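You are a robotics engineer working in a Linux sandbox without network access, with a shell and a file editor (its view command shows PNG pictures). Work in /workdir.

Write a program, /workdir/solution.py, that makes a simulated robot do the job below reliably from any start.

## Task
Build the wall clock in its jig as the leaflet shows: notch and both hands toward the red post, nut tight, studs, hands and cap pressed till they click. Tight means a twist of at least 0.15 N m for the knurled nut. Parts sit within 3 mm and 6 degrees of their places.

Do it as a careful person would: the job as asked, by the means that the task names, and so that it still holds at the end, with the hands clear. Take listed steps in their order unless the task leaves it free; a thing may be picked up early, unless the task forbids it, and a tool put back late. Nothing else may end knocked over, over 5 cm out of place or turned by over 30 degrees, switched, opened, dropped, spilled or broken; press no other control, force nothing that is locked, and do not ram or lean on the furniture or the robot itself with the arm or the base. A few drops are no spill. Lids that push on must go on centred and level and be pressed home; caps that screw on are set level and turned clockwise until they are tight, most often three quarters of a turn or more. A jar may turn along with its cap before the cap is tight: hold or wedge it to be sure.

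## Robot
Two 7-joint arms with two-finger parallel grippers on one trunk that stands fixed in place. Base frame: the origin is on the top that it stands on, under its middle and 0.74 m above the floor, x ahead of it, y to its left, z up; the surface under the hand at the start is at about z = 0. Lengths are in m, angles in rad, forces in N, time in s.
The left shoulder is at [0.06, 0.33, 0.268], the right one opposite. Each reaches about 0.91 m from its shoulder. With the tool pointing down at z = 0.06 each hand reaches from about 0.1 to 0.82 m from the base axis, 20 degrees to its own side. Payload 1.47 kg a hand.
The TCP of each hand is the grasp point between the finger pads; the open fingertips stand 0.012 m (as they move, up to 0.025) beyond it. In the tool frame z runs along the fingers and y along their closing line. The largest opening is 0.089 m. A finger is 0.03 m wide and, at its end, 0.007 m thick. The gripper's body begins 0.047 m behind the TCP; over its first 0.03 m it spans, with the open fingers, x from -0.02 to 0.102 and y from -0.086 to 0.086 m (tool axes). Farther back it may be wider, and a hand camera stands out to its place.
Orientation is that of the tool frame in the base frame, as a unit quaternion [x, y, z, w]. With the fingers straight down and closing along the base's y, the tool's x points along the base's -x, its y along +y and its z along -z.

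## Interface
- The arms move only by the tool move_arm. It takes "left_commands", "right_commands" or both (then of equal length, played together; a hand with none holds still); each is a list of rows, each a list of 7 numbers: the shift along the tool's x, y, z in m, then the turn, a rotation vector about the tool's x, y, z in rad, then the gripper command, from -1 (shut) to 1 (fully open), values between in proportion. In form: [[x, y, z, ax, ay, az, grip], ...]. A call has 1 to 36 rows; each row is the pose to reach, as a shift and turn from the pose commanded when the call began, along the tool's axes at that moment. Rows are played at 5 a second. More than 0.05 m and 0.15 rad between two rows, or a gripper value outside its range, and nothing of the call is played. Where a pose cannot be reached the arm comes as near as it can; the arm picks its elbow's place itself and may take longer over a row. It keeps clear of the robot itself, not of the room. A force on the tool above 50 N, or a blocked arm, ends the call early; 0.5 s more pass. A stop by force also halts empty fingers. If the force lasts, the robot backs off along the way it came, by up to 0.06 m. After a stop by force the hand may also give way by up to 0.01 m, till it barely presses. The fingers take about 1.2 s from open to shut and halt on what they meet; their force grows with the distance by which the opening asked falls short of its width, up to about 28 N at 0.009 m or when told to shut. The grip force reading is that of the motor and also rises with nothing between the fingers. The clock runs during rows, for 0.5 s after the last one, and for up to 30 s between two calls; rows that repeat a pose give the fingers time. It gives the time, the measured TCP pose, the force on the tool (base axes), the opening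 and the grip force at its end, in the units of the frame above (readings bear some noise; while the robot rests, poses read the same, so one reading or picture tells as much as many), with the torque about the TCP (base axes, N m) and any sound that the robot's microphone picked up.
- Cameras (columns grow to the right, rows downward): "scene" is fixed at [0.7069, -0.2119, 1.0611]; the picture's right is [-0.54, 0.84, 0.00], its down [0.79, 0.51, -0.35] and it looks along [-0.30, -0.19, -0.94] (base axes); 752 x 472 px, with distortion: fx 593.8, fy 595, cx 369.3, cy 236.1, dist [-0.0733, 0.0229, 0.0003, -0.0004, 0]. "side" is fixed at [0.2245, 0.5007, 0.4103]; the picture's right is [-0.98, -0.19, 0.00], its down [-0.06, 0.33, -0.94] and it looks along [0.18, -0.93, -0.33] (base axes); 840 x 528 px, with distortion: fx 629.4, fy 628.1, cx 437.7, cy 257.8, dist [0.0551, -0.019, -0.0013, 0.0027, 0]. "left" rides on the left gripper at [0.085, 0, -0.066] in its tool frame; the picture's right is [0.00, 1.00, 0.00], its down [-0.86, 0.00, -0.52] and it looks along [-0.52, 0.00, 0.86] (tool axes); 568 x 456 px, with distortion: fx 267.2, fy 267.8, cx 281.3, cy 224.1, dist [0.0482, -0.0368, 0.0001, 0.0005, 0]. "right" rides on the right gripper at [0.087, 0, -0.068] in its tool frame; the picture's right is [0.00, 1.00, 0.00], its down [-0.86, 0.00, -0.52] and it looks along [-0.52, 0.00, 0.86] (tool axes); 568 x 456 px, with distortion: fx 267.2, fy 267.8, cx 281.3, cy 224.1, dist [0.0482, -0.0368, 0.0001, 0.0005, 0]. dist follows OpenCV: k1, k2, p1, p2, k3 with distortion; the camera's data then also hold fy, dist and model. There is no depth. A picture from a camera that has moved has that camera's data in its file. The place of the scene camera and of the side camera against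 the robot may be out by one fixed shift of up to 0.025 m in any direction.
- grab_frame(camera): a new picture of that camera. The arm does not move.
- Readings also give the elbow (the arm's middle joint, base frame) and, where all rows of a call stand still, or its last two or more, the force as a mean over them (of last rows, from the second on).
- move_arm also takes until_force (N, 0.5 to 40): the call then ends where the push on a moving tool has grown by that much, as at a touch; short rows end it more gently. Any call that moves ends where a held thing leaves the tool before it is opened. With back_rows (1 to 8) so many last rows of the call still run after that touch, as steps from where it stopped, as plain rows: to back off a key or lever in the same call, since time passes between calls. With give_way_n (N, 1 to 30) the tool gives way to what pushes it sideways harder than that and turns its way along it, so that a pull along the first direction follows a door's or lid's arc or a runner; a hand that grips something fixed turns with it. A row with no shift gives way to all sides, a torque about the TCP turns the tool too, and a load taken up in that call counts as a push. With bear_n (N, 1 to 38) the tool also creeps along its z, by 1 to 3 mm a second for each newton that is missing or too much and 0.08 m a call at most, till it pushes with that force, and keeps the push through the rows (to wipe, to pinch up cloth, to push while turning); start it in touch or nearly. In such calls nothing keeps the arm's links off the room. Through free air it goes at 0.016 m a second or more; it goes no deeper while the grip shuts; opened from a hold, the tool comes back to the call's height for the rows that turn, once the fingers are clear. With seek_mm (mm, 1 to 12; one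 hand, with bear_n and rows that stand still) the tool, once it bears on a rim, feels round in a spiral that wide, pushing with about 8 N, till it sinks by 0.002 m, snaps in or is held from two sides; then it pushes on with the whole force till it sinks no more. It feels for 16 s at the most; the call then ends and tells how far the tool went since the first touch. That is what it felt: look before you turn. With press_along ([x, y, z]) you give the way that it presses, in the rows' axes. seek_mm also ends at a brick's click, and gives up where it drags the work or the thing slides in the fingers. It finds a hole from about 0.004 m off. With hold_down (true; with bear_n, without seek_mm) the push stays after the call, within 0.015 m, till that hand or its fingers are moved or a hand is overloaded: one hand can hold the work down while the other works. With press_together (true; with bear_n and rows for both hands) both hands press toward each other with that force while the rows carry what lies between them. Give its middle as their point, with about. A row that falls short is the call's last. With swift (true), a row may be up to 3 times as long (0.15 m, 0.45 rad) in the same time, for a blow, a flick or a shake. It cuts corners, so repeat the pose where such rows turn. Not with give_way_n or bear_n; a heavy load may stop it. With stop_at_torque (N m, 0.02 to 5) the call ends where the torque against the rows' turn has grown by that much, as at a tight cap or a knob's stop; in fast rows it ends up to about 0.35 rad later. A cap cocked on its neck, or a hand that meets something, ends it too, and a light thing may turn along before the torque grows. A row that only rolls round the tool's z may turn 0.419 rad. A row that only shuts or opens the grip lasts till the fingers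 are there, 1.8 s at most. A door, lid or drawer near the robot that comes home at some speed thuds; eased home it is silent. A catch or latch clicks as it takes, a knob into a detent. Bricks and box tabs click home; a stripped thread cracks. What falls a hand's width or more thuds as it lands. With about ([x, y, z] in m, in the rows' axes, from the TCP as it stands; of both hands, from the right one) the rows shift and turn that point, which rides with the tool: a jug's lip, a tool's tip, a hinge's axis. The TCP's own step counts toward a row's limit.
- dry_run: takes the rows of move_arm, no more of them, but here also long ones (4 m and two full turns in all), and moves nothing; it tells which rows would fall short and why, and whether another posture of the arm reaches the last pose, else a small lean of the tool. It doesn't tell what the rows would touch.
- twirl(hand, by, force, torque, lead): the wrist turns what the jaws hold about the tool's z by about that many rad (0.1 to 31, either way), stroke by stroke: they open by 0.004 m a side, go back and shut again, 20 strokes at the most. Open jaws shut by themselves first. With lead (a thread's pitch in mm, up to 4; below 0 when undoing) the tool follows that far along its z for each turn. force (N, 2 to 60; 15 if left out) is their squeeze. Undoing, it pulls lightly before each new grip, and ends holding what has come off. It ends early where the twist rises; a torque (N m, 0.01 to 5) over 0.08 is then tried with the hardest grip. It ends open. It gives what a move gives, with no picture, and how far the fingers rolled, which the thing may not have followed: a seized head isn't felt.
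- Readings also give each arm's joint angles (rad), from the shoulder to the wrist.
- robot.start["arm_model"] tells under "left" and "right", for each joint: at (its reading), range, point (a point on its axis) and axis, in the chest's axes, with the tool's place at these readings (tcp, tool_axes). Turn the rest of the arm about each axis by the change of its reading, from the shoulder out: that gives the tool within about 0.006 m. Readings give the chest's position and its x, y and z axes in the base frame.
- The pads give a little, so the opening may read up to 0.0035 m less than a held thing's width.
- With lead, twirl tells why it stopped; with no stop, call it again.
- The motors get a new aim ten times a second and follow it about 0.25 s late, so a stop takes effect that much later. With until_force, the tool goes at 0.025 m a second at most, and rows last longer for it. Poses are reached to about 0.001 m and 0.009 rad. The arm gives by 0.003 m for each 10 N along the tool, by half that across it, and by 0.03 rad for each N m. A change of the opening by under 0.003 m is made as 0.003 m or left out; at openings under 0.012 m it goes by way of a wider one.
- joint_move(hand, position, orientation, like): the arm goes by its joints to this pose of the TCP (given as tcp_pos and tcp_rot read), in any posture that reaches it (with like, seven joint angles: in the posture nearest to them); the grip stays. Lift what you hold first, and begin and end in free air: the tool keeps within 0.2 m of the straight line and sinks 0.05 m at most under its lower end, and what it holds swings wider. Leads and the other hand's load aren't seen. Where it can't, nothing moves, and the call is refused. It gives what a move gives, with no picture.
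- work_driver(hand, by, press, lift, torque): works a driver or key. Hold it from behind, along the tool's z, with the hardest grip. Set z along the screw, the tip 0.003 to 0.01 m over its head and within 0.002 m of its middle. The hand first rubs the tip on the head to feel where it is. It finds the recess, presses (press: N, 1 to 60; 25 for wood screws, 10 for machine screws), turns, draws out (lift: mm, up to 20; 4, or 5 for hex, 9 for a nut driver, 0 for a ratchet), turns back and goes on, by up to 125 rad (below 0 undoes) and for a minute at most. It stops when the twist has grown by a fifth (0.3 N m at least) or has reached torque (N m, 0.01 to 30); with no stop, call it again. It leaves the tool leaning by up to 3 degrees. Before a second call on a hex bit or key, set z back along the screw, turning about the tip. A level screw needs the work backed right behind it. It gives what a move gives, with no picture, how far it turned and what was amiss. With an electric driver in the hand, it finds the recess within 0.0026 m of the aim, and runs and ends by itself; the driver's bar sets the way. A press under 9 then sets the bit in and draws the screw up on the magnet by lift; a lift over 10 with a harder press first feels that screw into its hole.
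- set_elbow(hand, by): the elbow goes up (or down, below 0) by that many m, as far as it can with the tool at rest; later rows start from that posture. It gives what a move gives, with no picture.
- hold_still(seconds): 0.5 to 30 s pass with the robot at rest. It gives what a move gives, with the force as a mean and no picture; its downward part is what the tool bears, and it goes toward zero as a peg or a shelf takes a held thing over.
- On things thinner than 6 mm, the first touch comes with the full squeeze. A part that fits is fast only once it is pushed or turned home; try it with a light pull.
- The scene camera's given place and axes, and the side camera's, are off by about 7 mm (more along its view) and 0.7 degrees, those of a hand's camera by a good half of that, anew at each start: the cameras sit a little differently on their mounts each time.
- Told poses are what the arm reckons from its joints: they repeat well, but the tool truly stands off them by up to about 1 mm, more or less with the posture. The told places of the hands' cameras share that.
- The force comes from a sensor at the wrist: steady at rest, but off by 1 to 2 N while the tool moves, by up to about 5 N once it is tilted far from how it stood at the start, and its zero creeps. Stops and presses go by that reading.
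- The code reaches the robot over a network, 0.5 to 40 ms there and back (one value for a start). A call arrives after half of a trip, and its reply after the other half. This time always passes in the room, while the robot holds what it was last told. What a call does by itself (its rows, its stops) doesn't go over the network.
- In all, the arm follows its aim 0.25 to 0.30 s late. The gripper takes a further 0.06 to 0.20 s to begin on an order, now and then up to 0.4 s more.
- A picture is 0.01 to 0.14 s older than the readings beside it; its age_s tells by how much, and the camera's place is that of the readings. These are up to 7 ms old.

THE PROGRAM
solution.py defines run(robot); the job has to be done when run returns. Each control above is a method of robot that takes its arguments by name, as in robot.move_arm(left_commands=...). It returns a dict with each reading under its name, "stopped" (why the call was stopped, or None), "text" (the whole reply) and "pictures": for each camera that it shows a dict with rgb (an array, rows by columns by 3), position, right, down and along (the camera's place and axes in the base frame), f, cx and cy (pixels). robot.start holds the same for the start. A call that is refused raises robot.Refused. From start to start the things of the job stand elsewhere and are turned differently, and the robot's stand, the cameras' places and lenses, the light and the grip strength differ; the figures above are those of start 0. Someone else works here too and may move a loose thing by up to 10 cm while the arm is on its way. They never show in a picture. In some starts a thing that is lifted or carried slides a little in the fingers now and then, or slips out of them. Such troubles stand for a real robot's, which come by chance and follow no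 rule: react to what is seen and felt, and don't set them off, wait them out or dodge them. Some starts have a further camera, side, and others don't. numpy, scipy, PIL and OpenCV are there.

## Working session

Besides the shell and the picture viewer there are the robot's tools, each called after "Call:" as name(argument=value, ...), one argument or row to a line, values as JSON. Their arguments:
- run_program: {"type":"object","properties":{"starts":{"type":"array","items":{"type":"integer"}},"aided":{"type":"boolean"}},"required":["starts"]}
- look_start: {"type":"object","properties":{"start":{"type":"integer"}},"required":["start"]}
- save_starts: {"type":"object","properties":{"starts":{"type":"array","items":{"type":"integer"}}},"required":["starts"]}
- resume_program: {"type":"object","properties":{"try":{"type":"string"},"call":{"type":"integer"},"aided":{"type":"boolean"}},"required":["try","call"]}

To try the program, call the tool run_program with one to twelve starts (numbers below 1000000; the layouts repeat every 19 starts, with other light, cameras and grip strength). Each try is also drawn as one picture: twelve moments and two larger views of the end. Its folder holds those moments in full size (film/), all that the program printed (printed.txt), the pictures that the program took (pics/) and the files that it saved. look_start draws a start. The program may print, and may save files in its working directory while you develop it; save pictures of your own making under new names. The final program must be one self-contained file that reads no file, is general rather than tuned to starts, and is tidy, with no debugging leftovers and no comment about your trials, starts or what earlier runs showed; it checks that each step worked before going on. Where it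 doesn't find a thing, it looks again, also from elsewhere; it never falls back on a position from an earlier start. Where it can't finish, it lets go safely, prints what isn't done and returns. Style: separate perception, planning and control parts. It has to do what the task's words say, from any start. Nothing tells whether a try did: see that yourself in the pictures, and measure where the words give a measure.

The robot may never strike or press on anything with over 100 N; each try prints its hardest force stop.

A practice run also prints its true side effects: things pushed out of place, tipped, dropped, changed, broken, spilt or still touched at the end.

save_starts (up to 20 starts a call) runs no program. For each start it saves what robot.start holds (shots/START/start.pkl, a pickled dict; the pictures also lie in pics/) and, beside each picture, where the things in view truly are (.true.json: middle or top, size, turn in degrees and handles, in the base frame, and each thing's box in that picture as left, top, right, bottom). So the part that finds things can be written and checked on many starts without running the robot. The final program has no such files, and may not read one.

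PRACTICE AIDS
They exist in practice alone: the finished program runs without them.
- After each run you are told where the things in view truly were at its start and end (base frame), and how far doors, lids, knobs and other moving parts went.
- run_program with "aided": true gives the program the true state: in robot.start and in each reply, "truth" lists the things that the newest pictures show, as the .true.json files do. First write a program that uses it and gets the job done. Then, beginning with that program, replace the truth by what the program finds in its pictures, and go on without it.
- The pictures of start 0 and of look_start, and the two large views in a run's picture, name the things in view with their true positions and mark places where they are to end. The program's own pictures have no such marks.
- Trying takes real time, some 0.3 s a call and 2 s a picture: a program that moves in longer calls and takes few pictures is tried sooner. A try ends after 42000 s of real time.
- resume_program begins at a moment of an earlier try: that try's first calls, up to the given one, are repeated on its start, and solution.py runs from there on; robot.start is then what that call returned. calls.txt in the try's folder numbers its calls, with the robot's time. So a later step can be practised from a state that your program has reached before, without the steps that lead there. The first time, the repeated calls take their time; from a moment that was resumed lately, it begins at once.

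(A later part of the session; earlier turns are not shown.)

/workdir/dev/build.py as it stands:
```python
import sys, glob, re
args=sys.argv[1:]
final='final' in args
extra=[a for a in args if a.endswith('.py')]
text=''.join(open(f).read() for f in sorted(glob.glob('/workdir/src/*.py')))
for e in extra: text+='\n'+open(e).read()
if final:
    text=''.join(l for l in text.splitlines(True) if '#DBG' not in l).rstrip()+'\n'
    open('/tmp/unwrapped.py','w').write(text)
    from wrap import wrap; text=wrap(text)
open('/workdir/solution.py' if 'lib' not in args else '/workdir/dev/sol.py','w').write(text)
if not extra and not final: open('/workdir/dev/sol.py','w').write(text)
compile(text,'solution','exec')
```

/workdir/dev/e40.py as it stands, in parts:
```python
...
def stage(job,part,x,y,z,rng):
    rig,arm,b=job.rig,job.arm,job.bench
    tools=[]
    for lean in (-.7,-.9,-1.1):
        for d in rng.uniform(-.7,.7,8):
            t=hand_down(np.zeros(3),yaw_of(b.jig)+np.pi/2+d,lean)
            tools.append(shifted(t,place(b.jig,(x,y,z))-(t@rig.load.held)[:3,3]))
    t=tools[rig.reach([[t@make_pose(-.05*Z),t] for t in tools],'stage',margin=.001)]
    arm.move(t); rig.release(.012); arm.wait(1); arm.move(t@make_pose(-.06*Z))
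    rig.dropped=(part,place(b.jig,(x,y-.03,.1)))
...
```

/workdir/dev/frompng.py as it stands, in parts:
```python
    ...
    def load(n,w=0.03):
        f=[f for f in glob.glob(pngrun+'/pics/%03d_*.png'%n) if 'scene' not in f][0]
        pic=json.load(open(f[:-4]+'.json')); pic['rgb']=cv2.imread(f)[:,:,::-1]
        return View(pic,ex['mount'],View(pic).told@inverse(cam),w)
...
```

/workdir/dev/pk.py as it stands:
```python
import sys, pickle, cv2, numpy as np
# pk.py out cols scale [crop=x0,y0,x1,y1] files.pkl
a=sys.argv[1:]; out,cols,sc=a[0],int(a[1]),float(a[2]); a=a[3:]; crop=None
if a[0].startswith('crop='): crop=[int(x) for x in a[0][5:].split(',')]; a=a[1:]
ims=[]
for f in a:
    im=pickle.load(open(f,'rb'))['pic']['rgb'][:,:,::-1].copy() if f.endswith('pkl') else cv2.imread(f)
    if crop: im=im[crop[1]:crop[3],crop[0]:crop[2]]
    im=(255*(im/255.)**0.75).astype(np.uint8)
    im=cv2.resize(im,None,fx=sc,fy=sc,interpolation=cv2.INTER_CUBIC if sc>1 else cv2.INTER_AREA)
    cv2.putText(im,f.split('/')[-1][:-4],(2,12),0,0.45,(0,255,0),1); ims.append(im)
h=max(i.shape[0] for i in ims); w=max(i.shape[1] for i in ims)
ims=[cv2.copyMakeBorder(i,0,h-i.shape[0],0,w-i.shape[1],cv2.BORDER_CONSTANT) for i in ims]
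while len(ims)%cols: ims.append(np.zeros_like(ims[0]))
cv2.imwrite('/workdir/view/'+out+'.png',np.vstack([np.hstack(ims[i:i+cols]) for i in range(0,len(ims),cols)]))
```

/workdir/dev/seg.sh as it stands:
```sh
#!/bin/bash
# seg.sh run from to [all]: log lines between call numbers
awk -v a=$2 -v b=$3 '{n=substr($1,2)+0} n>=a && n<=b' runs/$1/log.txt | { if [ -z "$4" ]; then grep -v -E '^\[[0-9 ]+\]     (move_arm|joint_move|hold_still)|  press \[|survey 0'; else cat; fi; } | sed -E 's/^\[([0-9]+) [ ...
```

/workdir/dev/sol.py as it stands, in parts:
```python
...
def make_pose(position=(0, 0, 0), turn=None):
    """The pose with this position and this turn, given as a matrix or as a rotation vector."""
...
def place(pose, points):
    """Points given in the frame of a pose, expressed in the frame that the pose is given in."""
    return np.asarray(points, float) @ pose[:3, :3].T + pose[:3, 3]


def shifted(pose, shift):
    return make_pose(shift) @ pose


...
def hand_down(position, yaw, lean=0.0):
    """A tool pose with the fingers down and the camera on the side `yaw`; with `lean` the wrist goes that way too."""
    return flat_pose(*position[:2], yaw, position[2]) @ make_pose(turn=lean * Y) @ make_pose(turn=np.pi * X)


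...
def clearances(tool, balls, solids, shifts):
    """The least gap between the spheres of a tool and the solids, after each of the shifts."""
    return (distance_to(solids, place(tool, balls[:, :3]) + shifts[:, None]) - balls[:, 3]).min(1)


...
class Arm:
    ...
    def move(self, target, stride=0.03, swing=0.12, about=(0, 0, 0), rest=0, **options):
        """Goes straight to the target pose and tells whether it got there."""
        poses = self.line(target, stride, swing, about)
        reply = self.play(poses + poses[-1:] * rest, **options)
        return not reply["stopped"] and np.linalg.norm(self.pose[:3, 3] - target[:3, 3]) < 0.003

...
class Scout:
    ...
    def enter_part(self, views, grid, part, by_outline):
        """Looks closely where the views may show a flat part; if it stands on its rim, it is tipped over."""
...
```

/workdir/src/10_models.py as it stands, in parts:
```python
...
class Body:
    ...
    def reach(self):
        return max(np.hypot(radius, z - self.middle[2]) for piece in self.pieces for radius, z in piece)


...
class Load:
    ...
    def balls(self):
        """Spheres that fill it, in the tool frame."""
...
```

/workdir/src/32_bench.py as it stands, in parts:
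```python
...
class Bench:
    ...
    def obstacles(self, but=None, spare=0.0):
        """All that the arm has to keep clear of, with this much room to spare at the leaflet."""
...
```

Call:
resume_program(
  try="059_start253",
  call=261,
  aided=true,
)

```text
start 253: the program ran to its end; ended at 552 s after 16 calls; force stops 0; side effects: clock hour is still touched; picture: runs/069_start253/film.png
truly, at the start (base frame, m): steel hanger middle [0.263, 0.256, 0.023], turned 135.0 degrees; rubber washer middle [0.392, 0.386, 0.024], turned -135.0 degrees; poured clock face middle [0.692, 0.645, 0.043], turned -164.0 degrees; brass washer middle [0.355, 0.349, 0.023], turned -135.0 degrees; knurled nut middle [0.38, 0.611, 0.005], turned -144.0 degrees; hour stud middle [0.5, 0.283, 0.006], turned 110.0 degrees; hour stud middle [0.156, 0.504, 0.006], turned 134.0 degrees; hour stud middle [0.24, 0.451, 0.006], turned -35.0 degrees; hour stud middle [0.352, 0.043, 0.006], turned 66.0 degrees; short hour hand middle [0.414, 0.327, 0.026], turned 135.0 degrees; long minute hand middle [0.33, 0.242, 0.026], turned 135.0 degrees; white cap middle [0.173, 0.462, 0.006], turned 51.0 degrees; leaflet middle [0.728, 0.239, 0.133], turned -131.0 degrees
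truly, at the end (base frame, m): steel hanger middle [0.513, 0.448, 0.062], turned -134.0 degrees; rubber washer middle [0.498, 0.464, 0.064], turned -135.0 degrees; poured clock face middle [0.499, 0.464, 0.068], turned -135.0 degrees; brass washer middle [0.499, 0.464, 0.072], turned -137.0 degrees; knurled nut middle [0.499, 0.463, 0.078], turned -179.0 degrees; hour stud middle [0.5, 0.283, 0.006], turned 110.0 degrees; hour stud middle [0.156, 0.504, 0.006], turned 134.0 degrees; hour stud middle [0.24, 0.451, 0.006], turned -35.0 degrees; hour stud middle [0.352, 0.043, 0.006], turned 66.0 degrees; short hour hand middle [0.413, 0.327, 0.073], turned 135.0 degrees; long minute hand middle [0.33, 0.242, 0.026], turned 135.0 degrees; white cap middle [0.173, 0.462, 0.006], turned 51.0 degrees; parts board middle [0.325, 0.311, 0.011], turned -135.0 degrees; clock movement middle [0.499, 0.463, 0.075], turned -135.0 degrees; leaflet middle [0.728, 0.239, 0.133], turned -131.0 degrees; drying stand middle [0.692, 0.645, 0.02], turned -164.0 degrees
EXC
```

```bash
cd /workdir; W=170 bash dev/seg.sh 069_start253 264 3000 | grep -v "POSTURE\|sighting\|TROUBLE" | head -170
```

```text
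272 part hour hand [-0.96 -0.07 0.59] -0.004 0.909 lean 0.0 cost 4.338e-08 0.035
272 TRUTH short hour hand tool [-1.1 -0.2 0.1] jig [ 0.2 1.1 -0.1] yaw 0 tilt 0 0 [0.022, 0.029]
274 take: touched False short -0.48
276 held [ 0.48 0.36 25.11] 14.0
278 TRIAL first None
278 NO WAY 24 0
278 RAISED the arm found no way to stage
278 Traceback (most recent call last):
```

```bash
cd /workdir && python3 - <<'E'
s=open('dev/e40.py').read()
a=s.index('    tools=[]'); e=s.index('    arm.move(t);')
s=s[:a]+'''    tools=[]; bias=[]; S=b.obstacles(); B=rig.balls(.026)
    for _ in range(6000):
        t=hand_down(np.zeros(3),rng.uniform(-3.2,3.2),rng.uniform(-1.2,.7))@make_pose(turn=rng.uniform(-.7,.7)*X)
        dy=rng.uniform(0,.025); dz=rng.uniform(-.01,.015)
        t=shifted(t,place(b.jig,(x,y-dy,z+dz))-(t@rig.load.held)[:3,3])
        if clearances(t,B,S,np.outer((0,.02,.05),-t[:3,2])).min()>.002: tools.append(t); bias.append(400*dy)
        if len(tools)>60: break
    t=tools[rig.reach([[t@make_pose(-.05*Z),t] for t in tools],'stage',margin=.001,bias=np.array(bias))]
'''+s[e:]
open('dev/e40.py','w').write(s)
E
python3 dev/build.py dev/e40.py
```

```text
(no output)
```

Call:
resume_program(
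  try="059_start253",
  call=261,
  aided=true,
)

```text
start 253: the program ran to its end; ended at 1919 s after 973 calls; force stops 0; side effects: none; picture: runs/070_start253/film.png
truly, at the start (base frame, m): steel hanger middle [0.263, 0.256, 0.023], turned 135.0 degrees; rubber washer middle [0.392, 0.386, 0.024], turned -135.0 degrees; poured clock face middle [0.692, 0.645, 0.043], turned -164.0 degrees; brass washer middle [0.355, 0.349, 0.023], turned -135.0 degrees; knurled nut middle [0.38, 0.611, 0.005], turned -144.0 degrees; hour stud middle [0.5, 0.283, 0.006], turned 110.0 degrees; hour stud middle [0.156, 0.504, 0.006], turned 134.0 degrees; hour stud middle [0.24, 0.451, 0.006], turned -35.0 degrees; hour stud middle [0.352, 0.043, 0.006], turned 66.0 degrees; short hour hand middle [0.414, 0.327, 0.026], turned 135.0 degrees; long minute hand middle [0.33, 0.242, 0.026], turned 135.0 degrees; white cap middle [0.173, 0.462, 0.006], turned 51.0 degrees; leaflet middle [0.728, 0.239, 0.133], turned -131.0 degrees
truly, at the end (base frame, m): poured clock face middle [0.499, 0.464, 0.068], turned -135.0 degrees; knurled nut middle [0.499, 0.463, 0.078], turned -179.0 degrees; hour stud middle [0.5, 0.283, 0.006], turned 110.0 degrees; hour stud middle [0.156, 0.504, 0.006], turned 134.0 degrees; hour stud middle [0.24, 0.451, 0.006], turned -35.0 degrees; hour stud middle [0.352, 0.043, 0.006], turned 66.0 degrees; short hour hand middle [0.414, 0.373, 0.02], turned -136.0 degrees; long minute hand middle [0.33, 0.242, 0.026], turned 135.0 degrees; white cap middle [0.173, 0.462, 0.006], turned 51.0 degrees; clock movement middle [0.499, 0.463, 0.075], turned -135.0 degrees; parts board middle [0.325, 0.311, 0.011], turned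 -135.0 degrees; leaflet middle [0.728, 0.239, 0.133], turned -131.0 degrees; drying stand middle [0.692, 0.645, 0.02], turned -164.0 degrees
```

```bash
cd /workdir; W=170 bash dev/seg.sh 070_start253 278 3000 | grep -v "POSTURE\|sighting\|TROUBLE" | head -170
```

```text
278 TRIAL first None
281 refused Refused: it found no way there; nothing moved
289 TRIAL staged 0 -0.085
290 DROPPED hour hand at [ 0. -115. 100.]
299 TRUTH short hour hand tool [-31.2 1.8 80.5] jig [ -5.6 -21.2 -83.5] yaw -42 tilt 90 0 [0.012, 0.029]
313 match [0.27]
319 match [0.34 0.33 0.16]
319 fits [0.35 0.32]
319 stray hour hand [ 5.33 -107.11 17.58] [ 0.146 -0.051 0.987] 0.346 2.56
319 TRUTH short hour hand tool [3.6 1.9 2.7] jig [ 4. 1.1 -2.6] yaw 102 tilt 90 9 [0.012, 0.029]
319 standing [0.62 0.56 0.68 0.58]
333 match [0.29]
339 match [0.34 0.33 0.17 0.11]
339 fits [0.36 0.4 ]
339 stray hour hand [ 7.29 -107.05 21.43] [-0.123 0.007 -0.992] 0.396 -0.07
339 TRUTH short hour hand tool [ 3.4 1.1 -0.3] jig [3.2 1.5 0.3] yaw 103 tilt 90 173 [0.012, 0.029]
339 standing [0.63 0.58 0.7 0.58]
357 match [0.28 0.26]
357 NO WAY 10 0
361 NO WAY 4 0
364 match [0.29 0.29 0.2 0.19 0.13]
364 fits [0.64 0.57]
364 stray hour hand [ 4.58 -104.41 13.28] [-0.035 -0.017 0.999] 0.644 -2.69
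364 TRUTH short hour hand tool [-0.6 -3.5 -3.9] jig [ 3.4 -1. 3.9] yaw 96 tilt 90 2 [0.012, 0.029]
374 part hour hand [ 1.14 0.45 -1.33] 1.741 0.434 lean 51.566 cost 3.587 0.259
374 TRUTH short hour hand tool [ 3.1 2.4 -2.2] jig [2.4 0.1 3.8] yaw 94 tilt 90 0 [0.012, 0.029]
377 take: touched False short -0.44
382 RAISED the fingers missed the hour hand
391 part hour hand [3.28 1.64 2.71] 0.496 0.388 lean 51.566 cost 4.587 0.434
391 TRUTH short hour hand tool [1.4 0. 2.1] jig [-1.1 2.3 -0.2] yaw 91 tilt 90 0 [0.012, 0.029]
391 SIDESTEP [-4.87 -7.14 -0. ]
408 board [ -15.12 -230.03 0. ] 0.391 0.867
422 match [0.29]
429 match [0.49 0.28 0.13]
429 fits [0.21 0.13]
429 stray hour hand [ 11.3 -101.23 -3.51] [ 0.047 -0.106 0.993] 0.210 -5.39
429 TRUTH short hour hand tool [ 2. -7.4 -20.6] jig [-6.4 -4.2 20.7] yaw 92 tilt 90 7 [0.012, 0.029]
429 standing [0.63 0.6 0.74 0.6 ]
443 match [0.28]
449 match [0.46 0.44 0.28 0.2 ]
449 fits [0.36 0.12]
449 stray hour hand [ -0.54 -129.28 28.3 ] [-0.151 -0.028 0.988] 0.364 5.25
449 TRUTH short hour hand tool [ 3.4 12.5 14. ] jig [ 5.8 -11.6 -14. ] yaw -93 tilt 90 9 [0.012, 0.029]
449 standing [0.63 0.67 0.64 0.78]
450 NO WAY 2 0
450 RAISED the arm found no way to the hour hand
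486 match [0.21]
493 match [0.47 0.18]
493 fits [0.17 0.15]
493 stray hour hand [ 12.03 -106.26 -3. ] [ 0.129 -0.147 0.980] 0.173 -4.56
493 TRUTH short hour hand tool [ 7.1 2. -19.4] jig [-7. 0.8 19.5] yaw 94 tilt 90 11 [0.012, 0.029]
493 standing [0.6 0.59 0.72 0.59]
531 match [0.21 0.13]
538 match [0.36 0.35 0.11]
538 fits [0.36 0.39]
538 stray hour hand [ 5.36 -107.21 23.17] [-0.154 0.038 -0.987] 0.386 1.21
538 TRUTH short hour hand tool [4.2 2.5 1.9] jig [ 4.8 1. -1.9] yaw 107 tilt 90 171 [0.012, 0.029]
538 standing [0.63 0.57 0.7 0.58]
577 match [0.22 0.21 0.18 0.13]
583 match [0.46 0.14 0.14]
583 fits [0.06 0.06]
583 stray hour hand [ -2.85 -136.81 -4.23] [-0.298 -0.159 0.941 ] 0.061 -9.5
583 TRUTH short hour hand tool [ 7. 1. -14.9] jig [ 6.4 -2.5 15. ] yaw -87 tilt 90 20 [0.012, 0.029]
583 standing [0.59 0.63 0.6 0.72]
583 NO WAY 7 0
586 NO WAY 3 0
586 NO WAY 0 0
586 NO WAY 0 0
586 match [0.49 0.34 0.29 0.26 0.13]
598 match []
600 no path False
600 no path False
600 no path False
600 no path False
605 no path False
605 no path False
605 no path False
605 no path False
610 no path False
610 no path False
610 no path False
610 no path False
610 NO WAY 8 8
610 no path False
610 no path False
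610 no path False
613 no path False
613 no path False
613 no path False
616 no path False
616 no path False
616 no path False
619 no path False
619 no path False
619 no path False
622 no path False
622 no path False
622 no path False
625 no path False
625 no path False
625 no path False
628 no path False
628 no path False
628 no path False
631 match []
631 RAISED a hour hand was not found
633 no path False
633 no path False
633 no path False
633 no path False
634 no path True
636 refused Refused: it found no way there; nothing moved
674 match [0.21 0.2 ]
674 NO WAY 14 0
678 NO WAY 6 0
681 match [0.33 0.25 0.21 0.2 ]
681 fits [0.66 0.67]
681 stray hour hand [ 4.07 -107. 18.99] [-0.242 0.261 -0.934] 0.668 -3.69
681 TRUTH short hour hand tool [-0.1 -2.7 -4.2] jig [2.4 1.4 4.2] yaw 92 tilt 90 159 [0.012, 0.029]
690 part hour hand [ 0.53 -1.81 5.09] -0.341 0.388 lean 65.890 cost 4.928 inf
690 TRUTH short hour hand tool [ 6.9 2.3 -0.8] jig [2.5 2. 6.6] yaw 92 tilt 90 159 [0.012, 0.029]
706 board [ -14.89 -229.8 0. ] 0.410 0.872
717 match [0.3]
723 match [0.48 0.1 ]
723 fits [0.08 0.34]
723 stray hour hand [ -7.87 -111.49 18.48] [-0.230 -0.305 -0.924 ] 0.339 -4.19
723 TRUTH short hour hand tool [ 6.6 -7.4 2.2] jig [ 8.2 5.6 -2.1] yaw 76 tilt 90 158 [0.012, 0.029]
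723 standing [0.65 0.62 0.73 0.62]
737 match [0.29]
743 match [0.38 0.14 0.12]
743 fits [0.29 0.33]
743 stray hour hand [ 6.89 -99.42 54.41] [ 0.416 -0.015 -0.909] 0.327 5.68
743 TRUTH short hour hand tool [-8.7 0.1 25.5] jig [ -2.6 -8. -25.5] yaw 93 tilt 90 155 [0.012, 0.029]
743 standing [0.56 0.55 0.65 0.55]
757 match [0.36]
757 NO WAY 12 0
760 NO WAY 6 0
763 match [0.4]
763 fits [0.58 0.51]
763 stray hour hand [ 3.37 -105.77 15.03] [-0.069 0.035 0.997 ] 0.575 -0.42
763 TRUTH short hour hand tool [ 0. -2.3 -2. ] jig [2.3 0.3 2. ] yaw 93 tilt 90 4 [0.012, 0.029]
763 standing [0.68 0.61 0.78 0.61]
764 NO WAY 2 0
764 RAISED the arm found no way to the hour hand
802 match [0.21 0.2 ]
802 NO WAY 14 0
806 NO WAY 6 0
809 match [0.32 0.27 0.25 0.2 0.19]
809 fits [0.36 0.39]
809 stray hour hand [ 1.31 -141.7 17.51] [ 0.112 0.059 -0.991] 0.393 -4.32
809 TRUTH short hour hand tool [-0.8 -0.1 -3.6] jig [0. 0.2 3.7] yaw -82 tilt 90 173 [0.012, 0.029]
809 standing [0.66 0.73 0.66 0.8 ]
810 NO WAY 2 0
810 RAISED the arm found no way to the hour hand
847 match [0.22]
853 match [0.46 0.46 0.27 0.23 0.11]
853 fits [0.19 0.13]
853 stray hour hand [ -7.37 -127.54 10.59] [-0.421 -0.189 0.887] 0.191 -6.58
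853 TRUTH short hour hand tool [ 7.4 12.1 1.9] jig [ 9.8 -10.3 -1.9] yaw -82 tilt 90 27 [0.012, 0.029]
853 standing [0.65 0.69 0.66 0.8 ]
854 NO WAY 2 0
854 RAISED the arm found no way to the hour hand
892 match [0.21 0.19]
892 NO WAY 14 0
896 NO WAY 6 0
899 match [0.33 0.32 0.26 0.21 0.2 ]
899 fits [0.38 0.42]
899 stray hour hand [ 1.17 -141.72 16.68] [ 0.136 0.066 -0.988] 0.418 -5.29
899 TRUTH short hour hand tool [-0.8 -0.2 -4. ] jig [0.1 0.2 4.1] yaw -82 tilt 90 171 [0.012, 0.029]
899 standing [0.67 0.74 0.67 0.8 ]
```

```bash
cd /workdir && R=runs/070_start253; python3 dev/pk.py a 3 1.6 crop=134,40,434,290 $R/0316_enter_part.pkl $R/0319_enter_part.pkl $R/0361_enter_part.pkl $R/0364_enter_part.pkl $R/0446_enter_part.pkl $R/0449_enter_part.pkl; sed -n 150,285p src/24_search.py
```

```text
    """How much yellower a small spot is than its surroundings."""
    cue = cv2.GaussianBlur(yellowness(colours), (0, 0), 0.7)
    window = np.ones((round(0.034 / cell) | 1,) * 2, np.uint8)
    ground = cv2.dilate(np.where(seen, cv2.erode(np.where(seen, cue, 9), window), -9), window)
    return cv2.GaussianBlur(np.minimum(cue - np.maximum(ground, 0.3), 0.45) * seen, (0, 0), 0.003 / cell)


def cap_cue(colours, seen, cell):
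    """How much whiter a disc of the cap's size is than anything round it."""
    cue = np.log(colours[..., 2] + 10)
    radius = np.hypot(*np.mgrid[-6:7, -6:7]) * cell
    inside = cv2.erode(cue, (radius < 0.0035).astype(np.uint8))
    around = cv2.dilate(np.where(seen, cv2.blur(cue, (3, 3)), 0), (np.abs(radius - 0.011) < 0.0012).astype(np.uint8))
    return cv2.dilate(np.clip(inside - around, -0.05, 0.3), np.ones((2, 2), np.uint8))


def hand_cue(part, colours):
    """How much colours are like that of a clock hand."""
    redness = np.log((colours[..., 0] + 10) / (colours[..., 1] + 10))
    return np.clip(-redness / 0.4 - 0.3 if part is HOUR else redness / 0.35 - 1.7, 0, 1)


def part_cue(part, colours, seen, cell):
    """How much a spot stands out from the surface round it in the way that a flat part does."""
    filled = np.where(seen[..., None], colours, np.median(colours[seen], 0) if seen.any() else 0)
    ground = cv2.medianBlur(filled.astype(np.uint8), round(0.05 / cell) | 1)
    red, green, blue = np.moveaxis(np.log((colours + 10) / (ground + 10.0)), -1, 0)
    odd = np.max([np.hypot(red - green, blue - green) / 0.25 - 0.3, green / 0.3 - 0.6, -green / 0.5 - 1.6], 0)
    redness = np.log((colours[..., 0] + 10) / (colours[..., 1] + 10))
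    own = {HANGER: (0.45 - np.abs(redness)) / 0.15, RUBBER: -green / 0.5 - 0.5,
           BRASS: (yellowness(colours) - 0.3) / 0.15}.get(part, hand_cue(part, colours))
    return np.clip(np.minimum(odd, own), 0, 1)


def outline_cue(part, turns, colours, seen, cell):
    """For each turn of a flat part, how well the edges round a spot run along its outline, give or take two cells."""
    down, across = np.gradient(np.log(colours + 25), axis=(0, 1))
    grain = ((down + 1j * across) ** 2).sum(-1)  # squared, so that it is the same whichever side is the brighter one
    grain *= ndimage.binary_erosion(seen) / (np.abs(grain) + 0.004)
    points, directions = part_outline(part).seen_from(Z)
    points, normals = (points - part.middle) @ (1, 1j, 0) / cell, directions @ (1j, -1, 0)
    reach, scores = int(np.abs(points).max()) + 1, []
    for turn in np.exp(1j * turns):
        kernel, cells = np.zeros((2 * reach + 1,) * 2, complex), np.round(points * turn) + reach * (1 + 1j)
        np.add.at(kernel, (cells.real.astype(int), cells.imag.astype(int)), (normals * turn) ** 2 / len(points))
        score = cv2.filter2D(grain.real, -1, kernel.real.copy()) + cv2.filter2D(grain.imag, -1, kernel.imag.copy())
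        scores.append(cv2.GaussianBlur(cv2.dilate(score, np.ones((5, 5), np.uint8)), (0, 0), 1))
    return np.array(scores)


def cue_map(views, grid, cue, solids):
    """A cue at the points of a square grid, averaged over the views that see them."""
    cell = np.linalg.norm((grid[1, 0] - grid[0, 0])[:2])
    coarse = grid[1::3, 1::3]
    total, count = np.zeros((2, *grid.shape[:2]))
    for view in views:
        seen = view.sees(coarse, solids, 0.004, 0.002) & (np.linalg.norm(coarse - view.eye, axis=-1) < 0.5)
        seen = cv2.resize(seen.astype("f"), grid.shape[1::-1]) > 0.99
        weight = seen / np.linalg.norm(grid - view.eye, axis=-1) ** 2
        total = total + weight * cue(sample(view.image, view.project(grid)), seen, cell)
        count += weight
    return total / (count + 2)


def peaks(strength, least):
    """The places of the peaks of a map, the highest first."""
    places = np.argwhere((strength == ndimage.maximum_filter(strength, 11)) & (strength > least))
    return sorted(map(tuple, places), key=lambda index: -strength[index])


def match_part(views, grid, solids, part, by_outline):
    """The poses on the surface of a grid at which a flat part stands out by colour or by outline, the best first."""
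    oddness = cue_map(views, grid + 0.003 * Z, partial(part_cue, part), solids)
    down, across = (grid[1, 0] - grid[0, 0]) * (1, 1, 0), (grid[0, 1] - grid[0, 0]) * (1, 1, 0)
    steps = np.arange(-int(0.06 / np.linalg.norm(down)), int(0.06 / np.linalg.norm(down)) + 1)
    offsets = steps[:, None, None] * down + steps[:, None] * across
    yaws, scores = np.radians(np.arange(0, 360 if part.blade else 6, 6)), []
    for yaw in yaws:
        x, y, _ = np.moveaxis(place(flat_pose(*part.middle[:2], -yaw), offsets), -1, 0)
        inside = (part.margin(x, y) < 0) & (np.hypot(x, y) > part.hole)
        around = np.abs(part.margin(x, y) - 0.005) < 0.002
        scores.append(cv2.filter2D(oddness, -1, inside / inside.sum() - around / around.sum(), borderType=cv2.BORDER_CONSTANT))
    if by_outline:
        cue = partial(outline_cue, part, yaws - np.arctan2(down[1], down[0]))
        scores = 0.4 * np.array(scores) + cue_map(views, grid + 0.003 * Z, cue, solids) - 0.2
    best, turns = np.max(scores, 0), np.argmax(scores, 0)
    _LOG['odd'] = (oddness, best); log('match', np.round([best[index] for index in peaks(best, 0.1)[:5]], 2))  #DBG
    return [flat_pose(*grid[index][:2], yaws[turns[index]], grid[index][2]) @ flat_pose(-part.middle[0], 0) for index in peaks(best, 0.2)]


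def locate_part(views, guess, solids, part):
    """The pose of a flat part that may lean, or lie end for end or overturned, and the share of its edges found."""
    spreads = (0.004, 0.004, 0.005, 0.05 if part in (HOUR, MINUTE) else 0.15, 0.15, 0.1 if part.blade else 1e-6)
    if part in (HOUR, MINUTE):
        guesses = [guess, guess @ make_pose(part.height * Z, np.pi * X)]
    else:
        leans = [turned(make_pose(0.004 * Z), part.middle, 0.35 * heading(yaw)) for yaw in np.arange(6) * np.pi / 3]
        guesses = [guess] + [guess @ lean for lean in leans]
    if part is HANGER:
        guesses += [trial @ flat_pose(2 * part.middle[0], 0, np.pi) for trial in guesses]
    fits = [best_fit(views, part_outline(part, trial[2, 2] < 0), [trial], spreads, solids) for trial in guesses]
    in_sight = [np.mean([view.sees(place(pose, part.corners), solids) for view in views]) for pose, _ in fits]
    fits = [(pose, support * min(share / 0.65, 1)) for (pose, support), share in zip(fits, in_sight)]
    log('fits', np.round([fit[1] for fit in fits], 2))  #DBG
    return max(fits, key=lambda fit: fit[1])


def locate_standing(views, guess, part):
    """The pose of a flat part that stands on its rim, and how well its shape then covers the patches of its colour."""
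    middle, masks = place(guess, part.middle), []
    for view in views:
        nearby = cv2.circle(np.zeros(view.image.shape[:2]), view.project(middle).astype(int).tolist(), 90, 1, -1)
        masks.append(nearby * part_cue(part, view.image, np.ones(nearby.shape, bool), 0.001))

    def overlap(pose):
        shapes = np.zeros(np.shape(masks), np.uint8)
        for (view, shape), corners in itertools.product(zip(views, shapes), np.split(part.corners, [24])[:1 + bool(part.blade)]):
            cv2.fillConvexPoly(shape, cv2.convexHull(np.round(view.project(place(pose, corners))).astype(np.int32)), 1)
        return np.mean([2 * mask[shape > 0].sum() / (mask.sum() + shape.sum() + 1) for mask, shape in zip(masks, shapes)])

    def pose_for(trial, side):
        upright = make_pose((-part.middle[0], 0, part.radius), side * np.pi / 2 * X)
        return guess @ flat_pose(part.middle[0], 0) @ flat_pose(*trial[:4]) @ make_pose(turn=trial[4] * Y) @ upright

    def fit(turn, side):
        trial = np.array([0, 0, turn, 0, 0.05])  # x, y, yaw, height and slope
        for _ in range(3):
            simplex = trial + np.r_[np.zeros((1, 5)), np.diag((0.004, 0.003, 0.1, 0.005, 0.1))]
            trial = optimize.fmin(lambda trial: -overlap(pose_for(trial, side)), trial, maxfun=120, disp=False, initial_simplex=simplex)
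        return pose_for(trial, side)

    poses = [fit(turn, side) for side in (1, -1) for turn in ((0, np.pi) if part.blade else np.arange(3) * np.pi / 3)]
    log('standing', np.round([overlap(pose) for pose in poses], 2))  #DBG
    pose = max(poses, key=overlap)
    return pose, overlap(pose)
```

View /workdir/view/a.png

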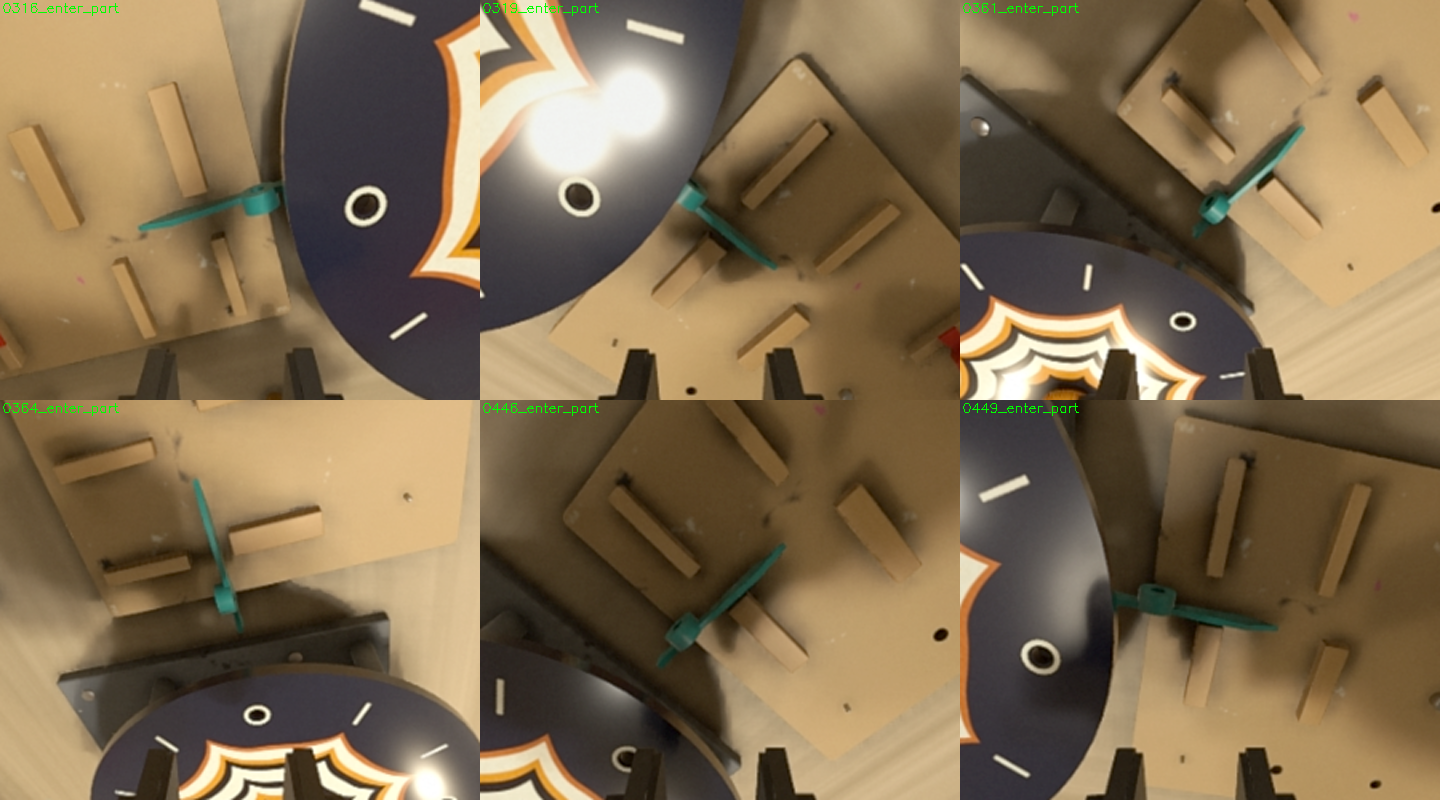

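```bash
cd /workdir && sed -n 1,75p src/20_perception.py; grep -n "def part_outline" -A16 src/20_perception.py; grep -n "def best_fit" -A10 src/2*.py; python3 - <<'E'
import glob,collections
print(collections.Counter(f.split('/')[1] for f in glob.glob('runs/*/*enter_part.pkl')))
E
```

```text
# ======================================================================================================================
# Perception
# ======================================================================================================================

class View:
    """A picture and its camera. `mount` corrects the camera's told place; `tool` is the hand it rides on."""

    def __init__(self, picture, mount=np.eye(4), tool=None, opening=FULL_OPENING):
        self.image = np.asarray(picture["rgb"], np.float32)
        self.size = np.array(self.image.shape[1::-1])
        axes = np.array([picture["right"], picture["down"], picture["along"]], float).T
        self.told = make_pose(picture["position"], Rotation.from_matrix(axes).as_matrix())
        self.pose = self.told @ mount
        self.focal = np.array([picture["f"], picture.get("fy", picture["f"])], float)
        self.centre = np.array([picture["cx"], picture["cy"]], float)
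        self.distortion = np.array(picture.get("dist", np.zeros(5)), float)
        self.tool, self.opening = tool, opening

    @property
    def eye(self):
        return self.pose[:3, 3]

    def moved_to(self, tool):
        """The same hand camera with the tool elsewhere, to tell beforehand what it would see."""
        view = copy.copy(self)
        view.tool, view.pose = tool, tool @ inverse(self.tool) @ self.pose
        return view

    def remounted(self, mount):
        view = copy.copy(self)
        view.pose = self.told @ mount
        return view

    def project(self, points, pose=None):
        """Pixels of points in the base frame; those behind or far beside the camera land outside the picture."""
        pose = self.pose if pose is None else pose
        local = (np.asarray(points, float) - pose[:3, 3]) @ pose[:3, :3]
        depth = np.maximum(local[..., 2], np.hypot(local[..., 0], local[..., 1]) / 1.7 + 1e-9)
        x, y = local[..., 0] / depth, local[..., 1] / depth
        k1, k2, p1, p2, k3 = self.distortion
        square = x * x + y * y
        capped = np.minimum(square, 1.9)
        radial = 1 + capped * (k1 + capped * (k2 + capped * k3))
        return np.stack([x * radial + 2 * p1 * x * y + p2 * (square + 2 * x * x),
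                         y * radial + 2 * p2 * x * y + p1 * (square + 2 * y * y)], -1) * self.focal + self.centre

    def rays(self, pixels):
        pixels = np.asarray(pixels, float)
        flat = cv2.undistortPoints(((pixels - self.centre) / self.focal).reshape(-1, 1, 2), np.eye(3), self.distortion)
        return unit(np.c_[flat.reshape(-1, 2), np.ones(len(flat))] @ self.pose[:3, :3].T).reshape(*pixels.shape[:-1], 3)

    def on_level(self, pixels, height):
        rays = self.rays(pixels)
        return self.eye + rays * ((height - self.eye[2]) / np.minimum(rays[..., 2], -1e-6))[..., None]

    def scale(self, point):
        """Pixels per metre at a point."""
        return self.focal[0] / max((point - self.eye) @ self.pose[:3, 2], 0.02)

    @cached_property
    def cues(self):
        return colour_cues(self)

    def on_grid(self, cue, points, cell):
        """A colour cue at the points of a grid, averaged over cells of this size."""
        blur = 0.3 * cell * self.focal[0] / max(self.eye[2] * 1.2, 0.1)
        return sample(cv2.GaussianBlur(self.cues[cue], (0, 0), blur), self.project(points))

    def open_area(self, margin=0.002):
        """1 where the gripper does not stand in the picture, else 0."""
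        area = np.ones(self.image.shape[:2], np.float32)
        if self.tool is not None:
            balls = gripper_balls(self.opening)
            balls = balls[(balls[:, 2] > -0.08) & (balls[:, 0] < 0.03)]
            centres = place(self.tool, balls[:, :3])
281:def part_outline(part, overturned=False):
282-    outline, top = Outline(0.0012), 0.0 if overturned else part.height
283-    if part is not CAP:
284-        outline.circle((0, 0), part.hole, top)
285-    if part is not HANGER:
286-        outline.circle((0, 0), part.radius, top)
287-    for (start, end), side in itertools.product(zip(part.blade, part.blade[1:]), (-1, 1)):
288-        start, end = (np.array([x, side * y, min(top, 0.0018)]) for x, y in (start, end))
289-        if part is HANGER:
290-            if start[1] == end[1]:
291-                outline.line(start, end)
292-        elif start[0] > 0:
293-            outline.line(start + max(0.009 - start[0], 0) * unit(end - start), end)
294-    if part is HANGER:
295-        outline.circle((0.042, 0), 0.0033, part.height)
296-        for x in (part.blade[0][0], part.blade[-1][0]):
297-            outline.line((x, -0.004, part.height), (x, 0.004, part.height))
src/24_search.py:87:def best_fit(views, outline, guesses, spreads, solids=()):
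src/24_search.py-88-    """The guess that, once fitted, is borne out best, and the share of its edges that was found."""
src/24_search.py-89-    fits = [fit_outline(views, outline, guess, solids, spreads, reach=12, reaches=(6, 4, 2.5)) for guess in guesses]
src/24_search.py-90-    pose = max(fits, key=lambda fit: fit[1])[0]
src/24_search.py-91-    return fit_outline(views, outline, pose, solids, spreads)
src/24_search.py-92-
src/24_search.py-93-
src/24_search.py-94-def find_leaflet(views, jig, solids):
src/24_search.py-95-    guesses = search(views, LEAFLET_MARKS, (0.1, -0.3), (0.4, 0.3), np.radians(np.arange(-30, 31, 2)), jig, count=4)
src/24_search.py-96-    foot = Outline(0.006).line((0, -LEAFLET_HALF_WIDTH, 0.003), (0, LEAFLET_HALF_WIDTH, 0.003))
src/24_search.py-97-    pose, support = best_fit(views, foot, [pose for _, pose in guesses], (0.02, 1e-6, 1e-6, 1e-6, 1e-6, 0.1), solids)
Counter({'065_start270': 198, '064_start254': 67, '045_start106': 62, '070_start253': 46, '062_start254': 44, '067_start272': 34, '059_start254': 12, '068_start272': 8, '055_start217': 6, '055_start226': 4, '056_start246': 2, '055_start211': 2})
```

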